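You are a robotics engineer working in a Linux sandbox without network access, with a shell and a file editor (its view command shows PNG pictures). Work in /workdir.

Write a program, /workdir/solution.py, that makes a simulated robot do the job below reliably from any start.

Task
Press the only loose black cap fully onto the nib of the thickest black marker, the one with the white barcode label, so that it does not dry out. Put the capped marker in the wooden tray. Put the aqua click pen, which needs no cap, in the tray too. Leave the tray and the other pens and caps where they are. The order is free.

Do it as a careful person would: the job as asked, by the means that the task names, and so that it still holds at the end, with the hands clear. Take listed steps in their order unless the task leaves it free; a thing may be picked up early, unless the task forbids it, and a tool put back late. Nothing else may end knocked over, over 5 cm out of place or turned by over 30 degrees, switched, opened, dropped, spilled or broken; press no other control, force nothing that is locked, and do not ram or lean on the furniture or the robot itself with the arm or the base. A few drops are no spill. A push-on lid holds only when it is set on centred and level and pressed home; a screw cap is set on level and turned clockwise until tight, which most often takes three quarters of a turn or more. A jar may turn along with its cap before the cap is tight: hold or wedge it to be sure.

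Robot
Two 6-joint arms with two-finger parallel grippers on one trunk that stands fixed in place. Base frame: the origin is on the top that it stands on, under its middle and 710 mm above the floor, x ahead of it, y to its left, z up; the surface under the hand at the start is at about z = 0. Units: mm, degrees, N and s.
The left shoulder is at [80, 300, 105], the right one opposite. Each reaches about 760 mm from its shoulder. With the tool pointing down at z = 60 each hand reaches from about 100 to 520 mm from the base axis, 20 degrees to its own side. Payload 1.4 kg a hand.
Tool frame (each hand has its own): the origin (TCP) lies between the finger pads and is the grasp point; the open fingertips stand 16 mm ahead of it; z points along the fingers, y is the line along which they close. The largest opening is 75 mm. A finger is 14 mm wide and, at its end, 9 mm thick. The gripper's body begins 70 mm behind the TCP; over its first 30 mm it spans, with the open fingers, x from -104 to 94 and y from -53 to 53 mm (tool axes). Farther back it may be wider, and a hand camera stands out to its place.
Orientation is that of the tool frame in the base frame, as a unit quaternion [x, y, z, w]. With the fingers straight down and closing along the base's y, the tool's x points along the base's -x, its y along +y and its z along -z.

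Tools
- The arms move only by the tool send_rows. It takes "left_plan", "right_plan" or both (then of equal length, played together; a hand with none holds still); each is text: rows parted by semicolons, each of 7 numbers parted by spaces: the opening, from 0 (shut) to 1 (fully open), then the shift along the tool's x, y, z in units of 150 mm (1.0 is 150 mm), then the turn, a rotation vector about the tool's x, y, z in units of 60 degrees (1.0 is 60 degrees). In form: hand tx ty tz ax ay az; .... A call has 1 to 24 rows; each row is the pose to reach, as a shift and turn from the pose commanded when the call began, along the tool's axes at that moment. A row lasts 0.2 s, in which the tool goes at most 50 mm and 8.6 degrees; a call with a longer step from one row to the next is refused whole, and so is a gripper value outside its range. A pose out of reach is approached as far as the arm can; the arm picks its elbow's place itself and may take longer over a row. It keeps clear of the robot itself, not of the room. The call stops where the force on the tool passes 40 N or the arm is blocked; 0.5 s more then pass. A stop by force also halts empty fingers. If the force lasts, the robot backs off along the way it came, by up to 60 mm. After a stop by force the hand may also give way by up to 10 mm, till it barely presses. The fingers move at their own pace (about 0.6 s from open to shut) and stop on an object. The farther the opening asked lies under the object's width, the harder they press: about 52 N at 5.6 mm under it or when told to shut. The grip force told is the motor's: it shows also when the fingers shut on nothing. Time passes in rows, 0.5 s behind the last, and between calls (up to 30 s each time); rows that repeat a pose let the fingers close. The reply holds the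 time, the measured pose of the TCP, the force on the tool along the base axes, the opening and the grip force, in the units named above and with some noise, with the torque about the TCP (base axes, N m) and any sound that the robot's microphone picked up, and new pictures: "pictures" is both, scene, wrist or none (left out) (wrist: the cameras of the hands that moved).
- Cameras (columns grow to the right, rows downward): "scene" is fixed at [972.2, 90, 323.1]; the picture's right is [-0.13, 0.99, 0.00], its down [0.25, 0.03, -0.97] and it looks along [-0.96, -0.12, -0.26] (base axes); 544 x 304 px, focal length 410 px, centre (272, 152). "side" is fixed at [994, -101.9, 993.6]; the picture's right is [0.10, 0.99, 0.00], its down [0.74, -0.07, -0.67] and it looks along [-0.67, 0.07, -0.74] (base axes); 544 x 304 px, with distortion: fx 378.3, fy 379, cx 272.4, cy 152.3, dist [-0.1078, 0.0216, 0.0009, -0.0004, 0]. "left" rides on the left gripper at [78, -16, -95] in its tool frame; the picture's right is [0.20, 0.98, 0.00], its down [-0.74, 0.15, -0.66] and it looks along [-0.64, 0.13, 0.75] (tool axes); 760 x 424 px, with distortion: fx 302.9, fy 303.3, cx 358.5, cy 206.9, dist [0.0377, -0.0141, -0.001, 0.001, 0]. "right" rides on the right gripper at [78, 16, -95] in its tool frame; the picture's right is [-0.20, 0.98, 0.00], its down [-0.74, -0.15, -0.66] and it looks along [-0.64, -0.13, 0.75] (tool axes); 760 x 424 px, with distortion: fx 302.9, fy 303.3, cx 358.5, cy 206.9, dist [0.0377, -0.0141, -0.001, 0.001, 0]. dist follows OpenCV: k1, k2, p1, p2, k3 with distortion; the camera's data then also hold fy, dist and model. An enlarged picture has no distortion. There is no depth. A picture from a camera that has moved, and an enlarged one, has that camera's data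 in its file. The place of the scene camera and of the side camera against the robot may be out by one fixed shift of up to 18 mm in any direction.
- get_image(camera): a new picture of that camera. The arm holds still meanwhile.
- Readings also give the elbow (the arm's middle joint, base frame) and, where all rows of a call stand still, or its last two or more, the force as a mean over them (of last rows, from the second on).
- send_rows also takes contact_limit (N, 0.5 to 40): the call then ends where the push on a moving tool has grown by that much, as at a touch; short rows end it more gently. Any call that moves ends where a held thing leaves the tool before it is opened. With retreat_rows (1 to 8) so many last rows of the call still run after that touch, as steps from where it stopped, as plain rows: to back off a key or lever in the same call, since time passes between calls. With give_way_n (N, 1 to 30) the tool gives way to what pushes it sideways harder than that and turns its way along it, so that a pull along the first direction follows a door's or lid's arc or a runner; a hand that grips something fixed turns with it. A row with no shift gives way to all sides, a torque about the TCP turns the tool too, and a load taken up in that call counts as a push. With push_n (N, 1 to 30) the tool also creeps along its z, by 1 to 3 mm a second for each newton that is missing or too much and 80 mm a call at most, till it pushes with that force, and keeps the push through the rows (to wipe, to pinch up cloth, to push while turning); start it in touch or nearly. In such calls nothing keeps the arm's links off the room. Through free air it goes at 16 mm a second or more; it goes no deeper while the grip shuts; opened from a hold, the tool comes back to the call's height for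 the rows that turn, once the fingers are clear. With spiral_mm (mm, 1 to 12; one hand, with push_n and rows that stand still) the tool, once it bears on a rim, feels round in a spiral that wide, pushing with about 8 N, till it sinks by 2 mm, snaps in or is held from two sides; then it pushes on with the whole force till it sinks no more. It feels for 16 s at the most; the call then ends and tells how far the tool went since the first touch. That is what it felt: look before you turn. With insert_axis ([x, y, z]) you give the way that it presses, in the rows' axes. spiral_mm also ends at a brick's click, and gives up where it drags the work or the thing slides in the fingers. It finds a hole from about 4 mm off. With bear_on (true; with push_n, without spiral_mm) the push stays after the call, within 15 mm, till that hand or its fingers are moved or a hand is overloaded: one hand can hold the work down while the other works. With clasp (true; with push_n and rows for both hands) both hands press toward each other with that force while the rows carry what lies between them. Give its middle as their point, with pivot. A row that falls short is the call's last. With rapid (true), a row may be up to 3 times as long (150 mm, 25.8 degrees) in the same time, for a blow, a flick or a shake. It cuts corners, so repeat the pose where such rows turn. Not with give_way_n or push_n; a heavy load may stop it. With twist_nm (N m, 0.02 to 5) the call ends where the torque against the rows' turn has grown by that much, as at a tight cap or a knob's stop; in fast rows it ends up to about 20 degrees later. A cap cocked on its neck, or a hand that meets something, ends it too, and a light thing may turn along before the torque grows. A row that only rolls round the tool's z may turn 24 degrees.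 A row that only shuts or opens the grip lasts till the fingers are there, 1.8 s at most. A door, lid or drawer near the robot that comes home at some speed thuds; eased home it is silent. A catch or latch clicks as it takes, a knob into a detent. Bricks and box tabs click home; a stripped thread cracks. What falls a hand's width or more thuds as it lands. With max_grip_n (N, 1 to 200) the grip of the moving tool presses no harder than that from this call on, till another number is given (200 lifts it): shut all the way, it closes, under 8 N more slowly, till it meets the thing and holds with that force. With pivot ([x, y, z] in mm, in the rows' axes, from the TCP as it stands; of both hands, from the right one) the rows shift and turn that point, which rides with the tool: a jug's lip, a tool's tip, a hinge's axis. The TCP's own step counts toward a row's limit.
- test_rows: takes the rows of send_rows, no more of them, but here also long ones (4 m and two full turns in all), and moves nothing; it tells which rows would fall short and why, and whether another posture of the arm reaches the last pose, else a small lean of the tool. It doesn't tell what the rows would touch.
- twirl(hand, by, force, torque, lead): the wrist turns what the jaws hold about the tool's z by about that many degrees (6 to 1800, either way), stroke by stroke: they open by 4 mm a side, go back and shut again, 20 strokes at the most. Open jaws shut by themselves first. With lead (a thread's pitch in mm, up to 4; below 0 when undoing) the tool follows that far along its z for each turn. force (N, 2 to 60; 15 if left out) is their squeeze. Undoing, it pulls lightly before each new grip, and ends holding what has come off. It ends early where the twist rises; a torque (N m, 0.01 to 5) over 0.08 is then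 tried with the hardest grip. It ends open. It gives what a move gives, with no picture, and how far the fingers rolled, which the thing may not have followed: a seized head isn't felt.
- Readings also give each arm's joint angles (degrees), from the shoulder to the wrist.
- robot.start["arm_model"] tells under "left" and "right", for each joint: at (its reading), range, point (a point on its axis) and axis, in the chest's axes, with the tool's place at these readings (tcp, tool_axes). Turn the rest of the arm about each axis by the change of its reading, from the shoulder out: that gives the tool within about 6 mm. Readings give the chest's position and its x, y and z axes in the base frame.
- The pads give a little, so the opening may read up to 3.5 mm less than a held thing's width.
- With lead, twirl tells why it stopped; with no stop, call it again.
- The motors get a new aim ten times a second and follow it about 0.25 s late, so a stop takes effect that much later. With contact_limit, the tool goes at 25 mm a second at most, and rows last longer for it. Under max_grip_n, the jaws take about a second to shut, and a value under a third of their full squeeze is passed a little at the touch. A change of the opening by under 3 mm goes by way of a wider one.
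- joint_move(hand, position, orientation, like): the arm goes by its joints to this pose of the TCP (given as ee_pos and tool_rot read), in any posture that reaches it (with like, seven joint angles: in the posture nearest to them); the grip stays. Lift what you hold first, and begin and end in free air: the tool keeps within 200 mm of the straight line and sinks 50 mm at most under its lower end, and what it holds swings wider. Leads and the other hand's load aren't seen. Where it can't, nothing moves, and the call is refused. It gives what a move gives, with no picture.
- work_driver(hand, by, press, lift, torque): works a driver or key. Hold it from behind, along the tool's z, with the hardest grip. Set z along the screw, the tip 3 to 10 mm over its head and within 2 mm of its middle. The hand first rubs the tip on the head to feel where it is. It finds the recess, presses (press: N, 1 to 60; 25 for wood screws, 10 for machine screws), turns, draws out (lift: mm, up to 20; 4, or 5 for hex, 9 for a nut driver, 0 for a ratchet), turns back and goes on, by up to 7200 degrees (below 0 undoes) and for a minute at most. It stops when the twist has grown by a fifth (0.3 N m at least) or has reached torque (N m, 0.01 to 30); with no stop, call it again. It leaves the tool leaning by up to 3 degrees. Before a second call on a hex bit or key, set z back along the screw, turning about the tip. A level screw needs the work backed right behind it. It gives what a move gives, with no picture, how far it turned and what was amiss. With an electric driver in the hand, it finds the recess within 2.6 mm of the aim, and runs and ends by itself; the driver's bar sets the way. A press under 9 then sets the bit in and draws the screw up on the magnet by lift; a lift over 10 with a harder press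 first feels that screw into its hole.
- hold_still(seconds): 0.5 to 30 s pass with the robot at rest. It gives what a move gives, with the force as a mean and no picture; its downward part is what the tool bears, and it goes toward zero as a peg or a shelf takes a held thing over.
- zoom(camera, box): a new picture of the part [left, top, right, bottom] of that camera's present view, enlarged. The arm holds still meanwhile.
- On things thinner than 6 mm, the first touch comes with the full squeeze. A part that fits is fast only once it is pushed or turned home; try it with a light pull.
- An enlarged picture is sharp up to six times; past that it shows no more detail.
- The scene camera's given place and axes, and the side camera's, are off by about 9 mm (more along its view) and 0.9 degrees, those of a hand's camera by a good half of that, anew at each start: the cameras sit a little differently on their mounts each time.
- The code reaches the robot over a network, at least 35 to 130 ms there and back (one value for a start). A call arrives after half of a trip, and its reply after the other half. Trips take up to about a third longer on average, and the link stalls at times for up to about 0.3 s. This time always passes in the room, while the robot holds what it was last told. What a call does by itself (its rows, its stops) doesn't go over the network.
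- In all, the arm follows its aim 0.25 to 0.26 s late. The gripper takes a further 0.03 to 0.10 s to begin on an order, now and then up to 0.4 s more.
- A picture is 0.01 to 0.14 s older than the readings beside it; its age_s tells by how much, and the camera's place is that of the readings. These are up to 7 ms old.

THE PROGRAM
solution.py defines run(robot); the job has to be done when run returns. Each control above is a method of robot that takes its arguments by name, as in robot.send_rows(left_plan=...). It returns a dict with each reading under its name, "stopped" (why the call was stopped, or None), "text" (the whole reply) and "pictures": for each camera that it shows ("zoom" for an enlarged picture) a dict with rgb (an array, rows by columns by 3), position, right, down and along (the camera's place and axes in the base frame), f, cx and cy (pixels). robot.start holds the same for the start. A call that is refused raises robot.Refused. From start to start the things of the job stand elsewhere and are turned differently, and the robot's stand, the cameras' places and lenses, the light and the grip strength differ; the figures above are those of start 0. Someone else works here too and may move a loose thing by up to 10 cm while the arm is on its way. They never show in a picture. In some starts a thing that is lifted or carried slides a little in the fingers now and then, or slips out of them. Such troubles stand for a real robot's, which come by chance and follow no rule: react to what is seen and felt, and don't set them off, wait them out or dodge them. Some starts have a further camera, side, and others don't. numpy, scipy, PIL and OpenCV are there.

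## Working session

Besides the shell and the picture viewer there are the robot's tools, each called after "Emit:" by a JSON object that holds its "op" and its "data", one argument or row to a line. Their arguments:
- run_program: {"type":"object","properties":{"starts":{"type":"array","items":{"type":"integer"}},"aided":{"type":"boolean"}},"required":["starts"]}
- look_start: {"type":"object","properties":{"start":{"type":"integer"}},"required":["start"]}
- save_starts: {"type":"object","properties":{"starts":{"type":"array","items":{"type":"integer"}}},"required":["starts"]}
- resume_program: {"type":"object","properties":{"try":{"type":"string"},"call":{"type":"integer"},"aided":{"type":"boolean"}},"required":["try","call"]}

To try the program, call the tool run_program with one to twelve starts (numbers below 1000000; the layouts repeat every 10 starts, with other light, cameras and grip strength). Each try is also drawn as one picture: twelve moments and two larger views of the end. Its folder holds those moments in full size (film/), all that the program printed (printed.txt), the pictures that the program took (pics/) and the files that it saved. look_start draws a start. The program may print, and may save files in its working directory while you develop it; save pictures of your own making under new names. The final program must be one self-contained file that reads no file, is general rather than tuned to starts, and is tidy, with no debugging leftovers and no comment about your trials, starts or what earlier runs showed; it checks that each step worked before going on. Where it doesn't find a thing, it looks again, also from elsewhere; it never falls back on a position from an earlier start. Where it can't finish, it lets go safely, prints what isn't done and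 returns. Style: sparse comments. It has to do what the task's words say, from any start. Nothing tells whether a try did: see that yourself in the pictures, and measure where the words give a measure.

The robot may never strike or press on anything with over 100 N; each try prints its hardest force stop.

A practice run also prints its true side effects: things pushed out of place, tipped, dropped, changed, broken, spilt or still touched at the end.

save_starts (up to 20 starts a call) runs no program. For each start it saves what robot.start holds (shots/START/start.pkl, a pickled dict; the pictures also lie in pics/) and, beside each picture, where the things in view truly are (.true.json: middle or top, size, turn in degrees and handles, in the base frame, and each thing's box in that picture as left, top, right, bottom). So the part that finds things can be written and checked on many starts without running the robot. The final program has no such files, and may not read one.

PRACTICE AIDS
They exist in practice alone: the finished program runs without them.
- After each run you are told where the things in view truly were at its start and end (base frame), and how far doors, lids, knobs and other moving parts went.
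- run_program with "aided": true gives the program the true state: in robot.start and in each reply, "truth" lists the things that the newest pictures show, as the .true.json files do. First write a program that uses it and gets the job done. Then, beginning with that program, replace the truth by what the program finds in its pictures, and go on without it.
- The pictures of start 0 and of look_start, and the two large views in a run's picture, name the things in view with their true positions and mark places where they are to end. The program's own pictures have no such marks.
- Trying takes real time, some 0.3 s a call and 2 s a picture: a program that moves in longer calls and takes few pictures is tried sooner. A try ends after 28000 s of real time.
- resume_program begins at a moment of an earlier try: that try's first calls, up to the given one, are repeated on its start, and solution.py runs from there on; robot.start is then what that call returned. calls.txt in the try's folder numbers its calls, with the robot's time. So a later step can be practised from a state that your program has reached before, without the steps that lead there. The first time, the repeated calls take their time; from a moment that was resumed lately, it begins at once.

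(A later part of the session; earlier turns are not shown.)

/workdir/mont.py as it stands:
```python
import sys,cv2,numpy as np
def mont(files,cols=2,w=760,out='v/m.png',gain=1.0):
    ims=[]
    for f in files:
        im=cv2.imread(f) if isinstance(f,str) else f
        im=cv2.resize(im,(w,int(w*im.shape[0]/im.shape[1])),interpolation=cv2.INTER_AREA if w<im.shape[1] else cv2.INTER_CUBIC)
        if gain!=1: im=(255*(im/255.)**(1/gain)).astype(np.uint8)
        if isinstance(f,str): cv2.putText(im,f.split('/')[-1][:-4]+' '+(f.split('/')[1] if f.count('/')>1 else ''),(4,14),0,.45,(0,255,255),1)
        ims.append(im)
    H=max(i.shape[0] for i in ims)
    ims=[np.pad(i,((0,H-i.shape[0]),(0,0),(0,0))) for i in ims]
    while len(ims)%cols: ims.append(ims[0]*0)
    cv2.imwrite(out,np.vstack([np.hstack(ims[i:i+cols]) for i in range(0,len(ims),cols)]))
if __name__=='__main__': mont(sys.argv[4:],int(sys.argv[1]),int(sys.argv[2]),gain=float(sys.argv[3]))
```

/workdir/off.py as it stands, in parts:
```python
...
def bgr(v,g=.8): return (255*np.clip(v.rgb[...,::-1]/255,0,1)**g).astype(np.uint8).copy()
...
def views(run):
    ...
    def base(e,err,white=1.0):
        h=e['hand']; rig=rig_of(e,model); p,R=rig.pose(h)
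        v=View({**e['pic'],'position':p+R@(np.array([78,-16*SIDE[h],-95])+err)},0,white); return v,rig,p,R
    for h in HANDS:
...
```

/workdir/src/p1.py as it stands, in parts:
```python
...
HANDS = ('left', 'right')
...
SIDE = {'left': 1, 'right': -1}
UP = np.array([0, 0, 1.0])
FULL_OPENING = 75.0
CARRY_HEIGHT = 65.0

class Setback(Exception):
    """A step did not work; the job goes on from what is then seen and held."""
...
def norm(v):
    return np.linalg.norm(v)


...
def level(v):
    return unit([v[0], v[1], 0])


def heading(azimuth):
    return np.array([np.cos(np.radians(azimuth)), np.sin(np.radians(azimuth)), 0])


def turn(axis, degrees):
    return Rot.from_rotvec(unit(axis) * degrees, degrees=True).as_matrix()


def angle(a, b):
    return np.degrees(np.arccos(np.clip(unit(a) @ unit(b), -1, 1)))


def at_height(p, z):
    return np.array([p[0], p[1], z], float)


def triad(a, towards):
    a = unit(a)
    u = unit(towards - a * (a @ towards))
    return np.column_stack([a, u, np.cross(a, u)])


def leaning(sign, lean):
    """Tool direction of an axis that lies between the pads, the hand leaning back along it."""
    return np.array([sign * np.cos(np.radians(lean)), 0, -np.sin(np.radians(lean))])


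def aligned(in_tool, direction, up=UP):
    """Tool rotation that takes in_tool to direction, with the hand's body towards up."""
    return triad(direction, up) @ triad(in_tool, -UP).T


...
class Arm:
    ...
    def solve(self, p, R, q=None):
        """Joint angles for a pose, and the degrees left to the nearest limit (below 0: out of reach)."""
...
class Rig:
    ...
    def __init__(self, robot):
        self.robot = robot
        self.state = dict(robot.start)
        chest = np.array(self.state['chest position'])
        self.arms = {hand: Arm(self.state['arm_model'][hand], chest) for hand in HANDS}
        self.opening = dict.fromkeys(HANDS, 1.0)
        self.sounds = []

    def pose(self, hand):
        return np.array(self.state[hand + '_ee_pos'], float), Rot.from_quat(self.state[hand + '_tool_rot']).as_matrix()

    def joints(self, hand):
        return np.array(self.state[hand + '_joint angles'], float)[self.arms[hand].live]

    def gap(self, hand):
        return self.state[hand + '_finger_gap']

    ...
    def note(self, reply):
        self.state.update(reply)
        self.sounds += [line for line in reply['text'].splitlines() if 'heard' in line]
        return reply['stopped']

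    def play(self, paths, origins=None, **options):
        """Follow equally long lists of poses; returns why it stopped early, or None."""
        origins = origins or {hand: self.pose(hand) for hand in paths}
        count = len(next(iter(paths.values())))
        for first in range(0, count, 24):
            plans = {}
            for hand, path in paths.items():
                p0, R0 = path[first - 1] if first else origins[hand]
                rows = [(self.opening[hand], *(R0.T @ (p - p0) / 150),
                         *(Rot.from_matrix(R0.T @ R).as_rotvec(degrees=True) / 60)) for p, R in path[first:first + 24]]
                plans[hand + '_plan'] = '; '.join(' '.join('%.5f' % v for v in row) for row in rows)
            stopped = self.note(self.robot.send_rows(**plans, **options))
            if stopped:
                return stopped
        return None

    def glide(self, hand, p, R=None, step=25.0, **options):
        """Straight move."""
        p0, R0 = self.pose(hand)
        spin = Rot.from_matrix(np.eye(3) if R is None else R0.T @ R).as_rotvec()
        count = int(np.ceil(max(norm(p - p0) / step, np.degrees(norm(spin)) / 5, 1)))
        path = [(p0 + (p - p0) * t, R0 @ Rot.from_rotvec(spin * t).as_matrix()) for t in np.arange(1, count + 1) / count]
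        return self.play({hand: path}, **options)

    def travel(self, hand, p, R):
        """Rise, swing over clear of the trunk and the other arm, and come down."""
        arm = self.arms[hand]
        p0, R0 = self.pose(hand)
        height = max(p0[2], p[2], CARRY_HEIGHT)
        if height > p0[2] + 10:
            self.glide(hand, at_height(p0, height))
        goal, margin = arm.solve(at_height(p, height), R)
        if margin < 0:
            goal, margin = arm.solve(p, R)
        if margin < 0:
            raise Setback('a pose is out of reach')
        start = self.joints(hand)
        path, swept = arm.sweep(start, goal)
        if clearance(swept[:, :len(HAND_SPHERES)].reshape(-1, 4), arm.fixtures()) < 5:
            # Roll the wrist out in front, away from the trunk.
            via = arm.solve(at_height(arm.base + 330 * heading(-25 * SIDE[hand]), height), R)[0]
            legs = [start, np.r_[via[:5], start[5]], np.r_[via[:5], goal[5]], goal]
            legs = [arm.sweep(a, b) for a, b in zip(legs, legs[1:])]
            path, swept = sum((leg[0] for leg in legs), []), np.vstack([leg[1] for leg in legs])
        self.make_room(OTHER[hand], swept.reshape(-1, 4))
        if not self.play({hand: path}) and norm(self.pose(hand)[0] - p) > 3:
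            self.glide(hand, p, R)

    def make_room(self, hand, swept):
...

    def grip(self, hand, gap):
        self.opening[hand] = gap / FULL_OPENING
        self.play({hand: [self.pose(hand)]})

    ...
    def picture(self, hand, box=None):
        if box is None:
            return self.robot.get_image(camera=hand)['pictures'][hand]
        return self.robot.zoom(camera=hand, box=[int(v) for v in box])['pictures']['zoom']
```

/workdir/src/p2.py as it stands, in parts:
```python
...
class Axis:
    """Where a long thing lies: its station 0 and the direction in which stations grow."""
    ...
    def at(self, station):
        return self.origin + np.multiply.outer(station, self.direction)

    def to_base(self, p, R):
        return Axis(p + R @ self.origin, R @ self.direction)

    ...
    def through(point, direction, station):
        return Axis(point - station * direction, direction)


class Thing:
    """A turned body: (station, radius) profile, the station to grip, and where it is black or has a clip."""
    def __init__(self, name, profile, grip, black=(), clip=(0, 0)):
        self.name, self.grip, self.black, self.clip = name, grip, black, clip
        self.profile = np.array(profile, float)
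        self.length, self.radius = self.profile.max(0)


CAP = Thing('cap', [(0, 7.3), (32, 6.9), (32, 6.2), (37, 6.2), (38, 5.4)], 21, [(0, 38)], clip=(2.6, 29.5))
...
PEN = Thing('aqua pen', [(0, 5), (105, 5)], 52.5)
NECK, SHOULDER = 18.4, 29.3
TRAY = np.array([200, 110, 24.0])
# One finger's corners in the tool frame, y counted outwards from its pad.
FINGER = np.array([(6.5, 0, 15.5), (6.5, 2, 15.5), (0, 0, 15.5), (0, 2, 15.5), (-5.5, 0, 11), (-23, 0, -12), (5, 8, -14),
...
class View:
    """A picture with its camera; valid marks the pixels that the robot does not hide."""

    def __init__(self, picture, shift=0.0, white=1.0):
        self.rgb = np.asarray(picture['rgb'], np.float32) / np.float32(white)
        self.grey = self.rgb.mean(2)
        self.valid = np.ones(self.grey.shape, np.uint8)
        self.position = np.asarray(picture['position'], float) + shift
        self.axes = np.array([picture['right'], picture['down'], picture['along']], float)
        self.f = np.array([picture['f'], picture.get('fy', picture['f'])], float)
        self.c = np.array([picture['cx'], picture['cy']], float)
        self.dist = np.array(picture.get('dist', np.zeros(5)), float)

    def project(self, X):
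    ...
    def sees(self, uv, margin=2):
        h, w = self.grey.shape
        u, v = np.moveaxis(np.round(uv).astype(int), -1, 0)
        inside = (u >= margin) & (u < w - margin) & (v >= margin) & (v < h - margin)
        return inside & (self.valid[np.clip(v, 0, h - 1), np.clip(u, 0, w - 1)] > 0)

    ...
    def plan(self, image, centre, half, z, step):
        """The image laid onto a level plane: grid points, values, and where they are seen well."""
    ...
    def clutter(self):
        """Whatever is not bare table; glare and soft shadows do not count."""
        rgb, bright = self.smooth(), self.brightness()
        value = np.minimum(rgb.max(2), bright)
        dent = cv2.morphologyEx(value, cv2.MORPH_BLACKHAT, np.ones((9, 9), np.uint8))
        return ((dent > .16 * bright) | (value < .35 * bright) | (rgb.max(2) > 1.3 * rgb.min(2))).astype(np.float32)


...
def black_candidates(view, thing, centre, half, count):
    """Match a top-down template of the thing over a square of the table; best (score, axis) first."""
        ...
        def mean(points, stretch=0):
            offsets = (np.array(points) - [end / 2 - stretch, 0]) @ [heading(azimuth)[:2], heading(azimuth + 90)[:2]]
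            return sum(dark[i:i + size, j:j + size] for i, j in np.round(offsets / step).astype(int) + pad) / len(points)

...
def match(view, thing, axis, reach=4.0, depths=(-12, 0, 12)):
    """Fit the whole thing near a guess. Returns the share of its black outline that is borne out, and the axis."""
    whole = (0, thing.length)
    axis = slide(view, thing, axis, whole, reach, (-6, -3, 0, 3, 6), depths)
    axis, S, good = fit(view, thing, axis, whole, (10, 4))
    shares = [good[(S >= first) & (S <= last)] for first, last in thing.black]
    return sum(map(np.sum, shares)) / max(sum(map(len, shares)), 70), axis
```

```bash
cd /workdir && python3 - <<'EOF'
s=open('src/p1.py').read()
s=s.replace('''def leaning(sign, lean):
    """Tool direction of an axis that lies between the pads, the hand leaning back along it."""
    return np.array([sign * np.cos(np.radians(lean)), 0, -np.sin(np.radians(lean))])''','''def pitched(sign, pitch):
    """Tool direction of a level axis between the pads; a positive pitch lowers the camera's side."""
    return sign * np.array([np.cos(np.radians(pitch)), 0, -np.sin(np.radians(pitch))])''')
s=s.replace('''def aligned(in_tool, direction, up=UP):
    """Tool rotation that takes in_tool to direction, with the hand's body towards up."""
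    return triad(direction, up) @ triad(in_tool, -UP).T''','''def aligned(in_tool, direction, roll=0.0):
    """Tool rotation that takes in_tool to direction, the hand upright and then rolled about it."""
    return turn(direction, roll) @ triad(direction, UP) @ triad(in_tool, -UP).T''')
s=s.replace("CARRY_HEIGHT = 65.0","CARRY_HEIGHT = 72.0")
s=s.replace('''        self.sounds = []

''','''        self.held = dict.fromkeys(HANDS)  # (thing, its axis in the tool frame)
        self.last_seen = {}
        self.sounds = []

''')
s=s.replace('''        self.sounds += [line for line in reply['text'].splitlines() if 'heard' in line]
        return reply['stopped']

    def play(self, paths, origins=None, **options):
        """Follow equally long lists of poses; returns why it stopped early, or None."""''','''        self.sounds += [line for line in reply['text'].splitlines() if 'heard' in line]
        for hand in HANDS:
            if self.held[hand] and self.gap(hand) < .9 * self.held[hand][0].radius:
                thing = self.forget_hold(hand)
                raise Setback(f'the {thing.name} slipped from the {hand} hand')

    def held_axis(self, hand):
        return self.held[hand][1].to_base(*self.pose(hand))

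    def forget_hold(self, hand):
        thing, axis = self.held[hand][0], self.held_axis(hand)
        self.last_seen[thing] = Axis.through(at_height(axis.at(thing.grip), thing.radius), level(axis.direction), thing.grip)
        self.held[hand] = None
        return thing

    def play(self, paths, origins=None, **options):
        """Follow equally long lists of poses; returns whether a contact_limit ended it."""''')
s=s.replace('''            stopped = self.note(self.robot.send_rows(**plans, **options))
            if stopped:
                return stopped
        return None''','''            self.note(self.robot.send_rows(**plans, **options))
            if self.state['stopped']:
                if 'contact_limit' in options:
                    return True
                raise Setback(self.state['stopped'])
        return False''')
s=s.replace('''        if not self.play({hand: path}) and norm(self.pose(hand)[0] - p) > 3:
            self.glide(hand, p, R)''','''        self.play({hand: path})
        if norm(self.pose(hand)[0] - p) > 3:
            self.glide(hand, p, R)''')
s=s.replace('''    def grip(self, hand, gap):''','''    def rise(self, hand, height):
        p = self.pose(hand)[0]
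        if p[2] < height - 8:
            self.glide(hand, at_height(p, height), step=15)

    def touch_down(self, hand, expected):
        """Lower the hand until it bears on something; returns how far above the expected height that is."""
        for _ in range(4):
            before = self.pose(hand)[0]
            touched = self.glide(hand, at_height(before, min(expected - 14, before[2] - 8)), step=3, contact_limit=4)
            z = self.pose(hand)[0][2]
            if touched and (z < expected + 4 or z > before[2] - 1.5):
                break
        return z - expected

    def grip(self, hand, gap):''')
s=s.replace('''        if height > p0[2] + 10:
            self.glide(hand, at_height(p0, height))
''','''        if arm.solve(at_height(p0, height), R0, self.joints(hand))[1] >= 0:
            self.rise(hand, height)
        else:
            self.rise(hand, CARRY_HEIGHT)
''')
open('src/p1.py','w').write(s)

s=open('src/p2.py').read()
s=s.replace("def __init__(self, picture, shift=0.0, white=1.0):","def __init__(self, picture, position, white=1.0):").replace("self.position = np.asarray(picture['position'], float) + shift","self.position = position")
s=s.replace("NECK, SHOULDER = 18.4, 29.3\nTRAY = np.array([200, 110, 24.0])\n","TRAY = Thing('tray', [(0, 12), (200, 12)], 100)\nTRAY_WIDTH, TRAY_WALL = 110.0, 5.0\nNECK, SHOULDER = 18.4, 29.3\n")
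s+='''

def black_sightings(view, thing, centre, half):
    found = []
    for score, axis in black_candidates(view, thing, centre, half, 4):
        if score > .35:
            quality, fitted = best_match(view, thing, axis)
            found.append((max(quality, .62 * score), fitted if quality > .55 else axis))
    return found


def best_match(view, thing, axis, reach=4.0):
    """As match; the cap, whose ends are much alike, is tried both ways round."""
    guesses = [axis] + [Axis(axis.at(thing.length), -axis.direction)] * (thing is CAP)
    quality, axis = max((match(view, thing, guess, reach) for guess in guesses), key=lambda m: m[0])
    lying = abs(axis.at(thing.length / 2)[2] - thing.radius) < 26 and abs(axis.direction[2]) < .3
    return quality * lying, axis


# ---------------------------------------------------------------- finding coloured things

def pen_sightings(view, centre, half):
    grid, aqua, seen = view.plan(view.aqua(), centre, half, PEN.radius, 1.0)
    mask = cv2.morphologyEx(((aqua > .5) & seen).astype(np.uint8), cv2.MORPH_CLOSE, np.ones((5, 5), np.uint8))
    count, labels, stats, _ = cv2.connectedComponentsWithStats(mask)
    found = []
    for k in range(1, count):
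        if 100 < stats[k, cv2.CC_STAT_AREA] < 2200:
            points = grid[labels == k]
            middle = points.mean(0)
            direction = np.linalg.svd(points - middle, full_matrices=False)[2][0]
            along, width = (points - middle) @ direction, 3.5 * np.std((points - middle) @ np.cross(UP, direction))
            if 3.5 < width < 20 and 2.5 * width < np.ptp(along) < 135:
                middle = middle + direction * (along.max() + along.min()) / 2
                found.append((min(.45 + np.ptp(along) / 170, 1), Axis.through(middle, level(direction), PEN.grip)))
    return found


def tray_sightings(view, centre, half):
    step = 4.0
    wood = view.wood()
    grid, share, seen = view.plan(wood, centre, half + 130, TRAY.radius, step)
    signal = ((2 * share - 1) * seen).astype(np.float32)
    k = np.arange(-36, 37) * step
    offsets = np.stack(np.meshgrid(k, k, [0], indexing='ij'), -1)[:, :, 0]
    best = 0, None
    for azimuth in range(0, 180, 4):
        outside = np.maximum(np.abs(offsets @ heading(azimuth)) - TRAY.length / 2,
                             np.abs(offsets @ heading(azimuth + 90)) - TRAY_WIDTH / 2) - 4
        kernel = (outside < 0) * 1.0 - 1.0 * ((outside > 3) & (outside < 26))
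        score = cv2.filter2D(signal, -1, kernel / np.abs(kernel).sum(), borderType=cv2.BORDER_CONSTANT)
        score -= 2e-4 * np.linalg.norm(grid - at_height(centre, TRAY.radius), axis=-1)
        i = np.unravel_index(np.argmax(score), score.shape)
        if score[i] > best[0] and cv2.filter2D(share * seen, -1, (outside < 0) / (outside < 0).sum())[i] > .15:
            best = score[i], Axis.through(grid[i], heading(azimuth), TRAY.grip)
    return [fit_tray(view, wood, best[1])] if best[0] > .2 else []


def fit_tray(view, wood, axis):
    """Fit the tray's box to the rim of the wood-coloured region. Returns the share of that rim on it, and the axis."""
    box = np.array([(x, y, z) for x in (-1, 1) for y in (-1, 1) for z in (-1, 1)]) * [TRAY.length / 2, TRAY_WIDTH / 2, TRAY.radius]
    frame = np.column_stack([axis.direction, np.cross(UP, axis.direction), UP])

    def placed(x):
        return axis.at(TRAY.grip) + x[:3], Rot.from_rotvec(x[3:], degrees=True).as_matrix() @ frame

    def beyond(x, uv):
        """Distance of pixels outside the box's silhouette."""
        middle, R = placed(x)
        edges = [(i, i ^ bit) for i in range(8) for bit in (1, 2, 4) if i & bit]
        corners = view.project(middle + box @ R.T)
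        on_hull = cv2.convexHull(corners.astype(np.float32), returnPoints=False)[:, 0]
        hull = corners[on_hull]
        edge = np.roll(hull, -1, 0) - hull
        normals = np.c_[edge[:, 1], -edge[:, 0]] / (np.linalg.norm(edge, axis=1, keepdims=True) + 1e-9)
        normals *= np.sign(np.sum(normals * (hull - hull.mean(0)), 1))[:, None]
        return np.sum((uv[:, None] - hull) * normals, 2).max(1) / view.scale(middle)

    mask = cv2.morphologyEx((wood * view.valid).astype(np.uint8), cv2.MORPH_OPEN, np.ones((5, 5), np.uint8))
    contours = [c[:, 0] for c in cv2.findContours(mask, cv2.RETR_EXTERNAL, cv2.CHAIN_APPROX_NONE)[0] if len(c) > 60]
    rim = np.vstack(contours + [np.zeros((1, 2))])[::4]
    clear = np.all([view.sees(rim + step) for step in ((5, 0), (-5, 0), (0, 5), (0, -5))], 0)
    x = np.zeros(6)
    rim = rim[clear & (np.abs(beyond(x, rim)) < 30)]
    if len(rim) < 30:
        return 0.0, axis
    doubt = np.array([30, 30, 8, 3, 3, 10])
    for scale in (8, 4, 2, 1.5):
        weights = 1 / (1 + (beyond(x, rim) / scale) ** 2) / np.sqrt(len(rim) / 40)
        x = least_squares(lambda y: np.r_[beyond(y, rim) * weights, y / doubt], x, diff_step=None, x_scale=doubt).x
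    middle, R = placed(x)
    return np.mean(np.abs(beyond(x, rim)) < 3), Axis.through(middle, R[:, 0], TRAY.grip)


def sightings(view, thing, centre, half):
    """What may be the thing within a square of the table: (quality, axis), best first."""
    if thing is TRAY:
        found = tray_sightings(view, centre, half)
    elif thing is PEN:
        found = pen_sightings(view, centre, half)
    else:
        found = black_sightings(view, thing, centre, half)
    places = [(quality, axis, axis.at(thing.grip)) for quality, axis in found]
    return sorted(((quality, axis) for quality, axis, (x, y, _) in places if 40 < x < 680 and abs(y) < 500),
                  key=lambda sighting: -sighting[0])
'''
s=s.replace("        edges = [(i, i ^ bit) for i in range(8) for bit in (1, 2, 4) if i & bit]\n","").replace(", diff_step=None, x_scale",", x_scale")
open('src/p2.py','w').write(s)
s=open('off.py').read()
s=s.replace("v=View({**e['pic'],'position':p+R@(np.array([78,-16*SIDE[h],-95])+err)},0,white)","v=View(e['pic'],p+R@(np.array([78,-16*SIDE[h],-95])+err),white)")
open('off.py','w').write(s)
EOF
cat > t7.py <<'EOF'
from off import *
SH={1:(0,50),3:(-50,0),4:(0,-50)}
TR={1:(239,-195,136),3:(387,-165,-32),4:(256,-290,112),5:(368,-218,110),6:(391,-208,14),8:(425,-163,-156)}
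ims=[]
for s in map(int,sys.argv[1:]):
    T={PEN:(np.r_[np.array([460,64])+SH.get(s,(0,0)),5],heading(-70)),TRAY:(np.r_[TR[s][:2],12],heading(TR[s][2]))}
    for th in T:
      o=[]
      for i,v in enumerate(views('010_start%d'%s)):
        if v.e['box']: continue
        t=time.time(); c=v.position+level(v.axes[2])*80
        for q,a in sightings(v,th,c,250): o.append('%d:%.2f %s %d'%(i,q,(a.at(th.grip)-T[th][0]).round().astype(int),min(angle(a.direction,T[th][1]),angle(-a.direction,T[th][1]))))
        if th is PEN and i in(4,9):
            im=bgr(v); im[v.wood()>0]//=np.uint8([1,2,1]); im[v.clutter()>0,0]=255; im[v.aqua()>0]=(0,255,0); ims.append(im[:320])
      print(s,th.name,' | '.join(o),'%.1f'%(time.time()-t))
mont(ims,3,620)
EOF
python3 t7.py 1 3 4 5 6 8
```

```text
1 aqua pen 0:0.84 [-29   4   0] 2 | 2:0.66 [-20  35   0] 13 | 4:0.68 [-10  38   0] 12 | 5:0.97 [-7 17  0] 3 | 10:0.69 [14 37  0] 20 0.1
1 tray 1:1.00 [ 8 -3 -6] 2 | 4:1.00 [ -4  12 -20] 4 | 6:1.00 [-7  7 -6] 2 | 8:1.00 [ 7 -1 -3] 3 1.2
3 aqua pen 0:0.95 [ 8 -2  0] 0 | 2:0.93 [-2 -4  0] 0 | 4:1.00 [-1 -6  0] 0 | 5:1.00 [  2 -11   0] 0 | 10:1.00 [19 28  0] 7 0.1
3 tray 1:1.00 [17 -3  2] 4 | 8:1.00 [ 9 -1  2] 4 | 9:1.00 [ 3  6 -2] 4 | 10:1.00 [-8 19  0] 4 0.8
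4 aqua pen 0:0.74 [-20  28   0] 5 | 4:0.90 [-1  7  0] 2 | 5:0.97 [-3  9  0] 1 | 8:0.91 [-16 -28   0] 10 | 9:0.69 [  4 -41   0] 3 | 10:1.00 [-4 -8  0] 3 0.1
4 tray 1:1.00 [-6 -1 -1] 1 | 6:0.88 [25 42 -1] 88 | 8:1.00 [ -4 -10  -4] 3 1.2
5 aqua pen 0:0.89 [-12  -4   0] 2 | 2:0.77 [-20   9   0] 11 | 4:0.95 [-5 -4  0] 2 | 5:1.00 [-2 -1  0] 2 | 10:1.00 [-3  9  0] 2 0.1
5 tray 1:1.00 [ 0  9 -2] 2 | 8:1.00 [ -1  10 -10] 1 | 9:1.00 [-2  5 -8] 1 1.3
6 aqua pen 0:0.87 [-43  -6   0] 7 | 2:0.84 [-23  -8   0] 10 | 4:0.88 [-9 -5  0] 8 | 5:0.96 [-5  7  0] 8 | 10:1.00 [ 5 10  0] 2 0.1
6 tray 1:1.00 [ 5 -1 -3] 0 | 4:1.00 [-31  17  -7] 6 | 8:1.00 [ 6  3 -2] 0 | 9:1.00 [ 3  0 -4] 0 | 10:1.00 [ 5  2 -4] 0 0.9
8 aqua pen 0:0.93 [ 8 -5  0] 1 | 4:1.00 [  7 -17   0] 0 | 5:1.00 [ 10 -18   0] 1 | 10:1.00 [7 9 0] 2 0.1
8 tray 1:1.00 [ 7 -2 -3] 0 | 4:0.57 [-6 -8 -5] 16 | 8:1.00 [ 6 -2  1] 1 | 9:1.00 [ 5  2 -3] 1 | 10:1.00 [ 6  4 -3] 1 0.7
```

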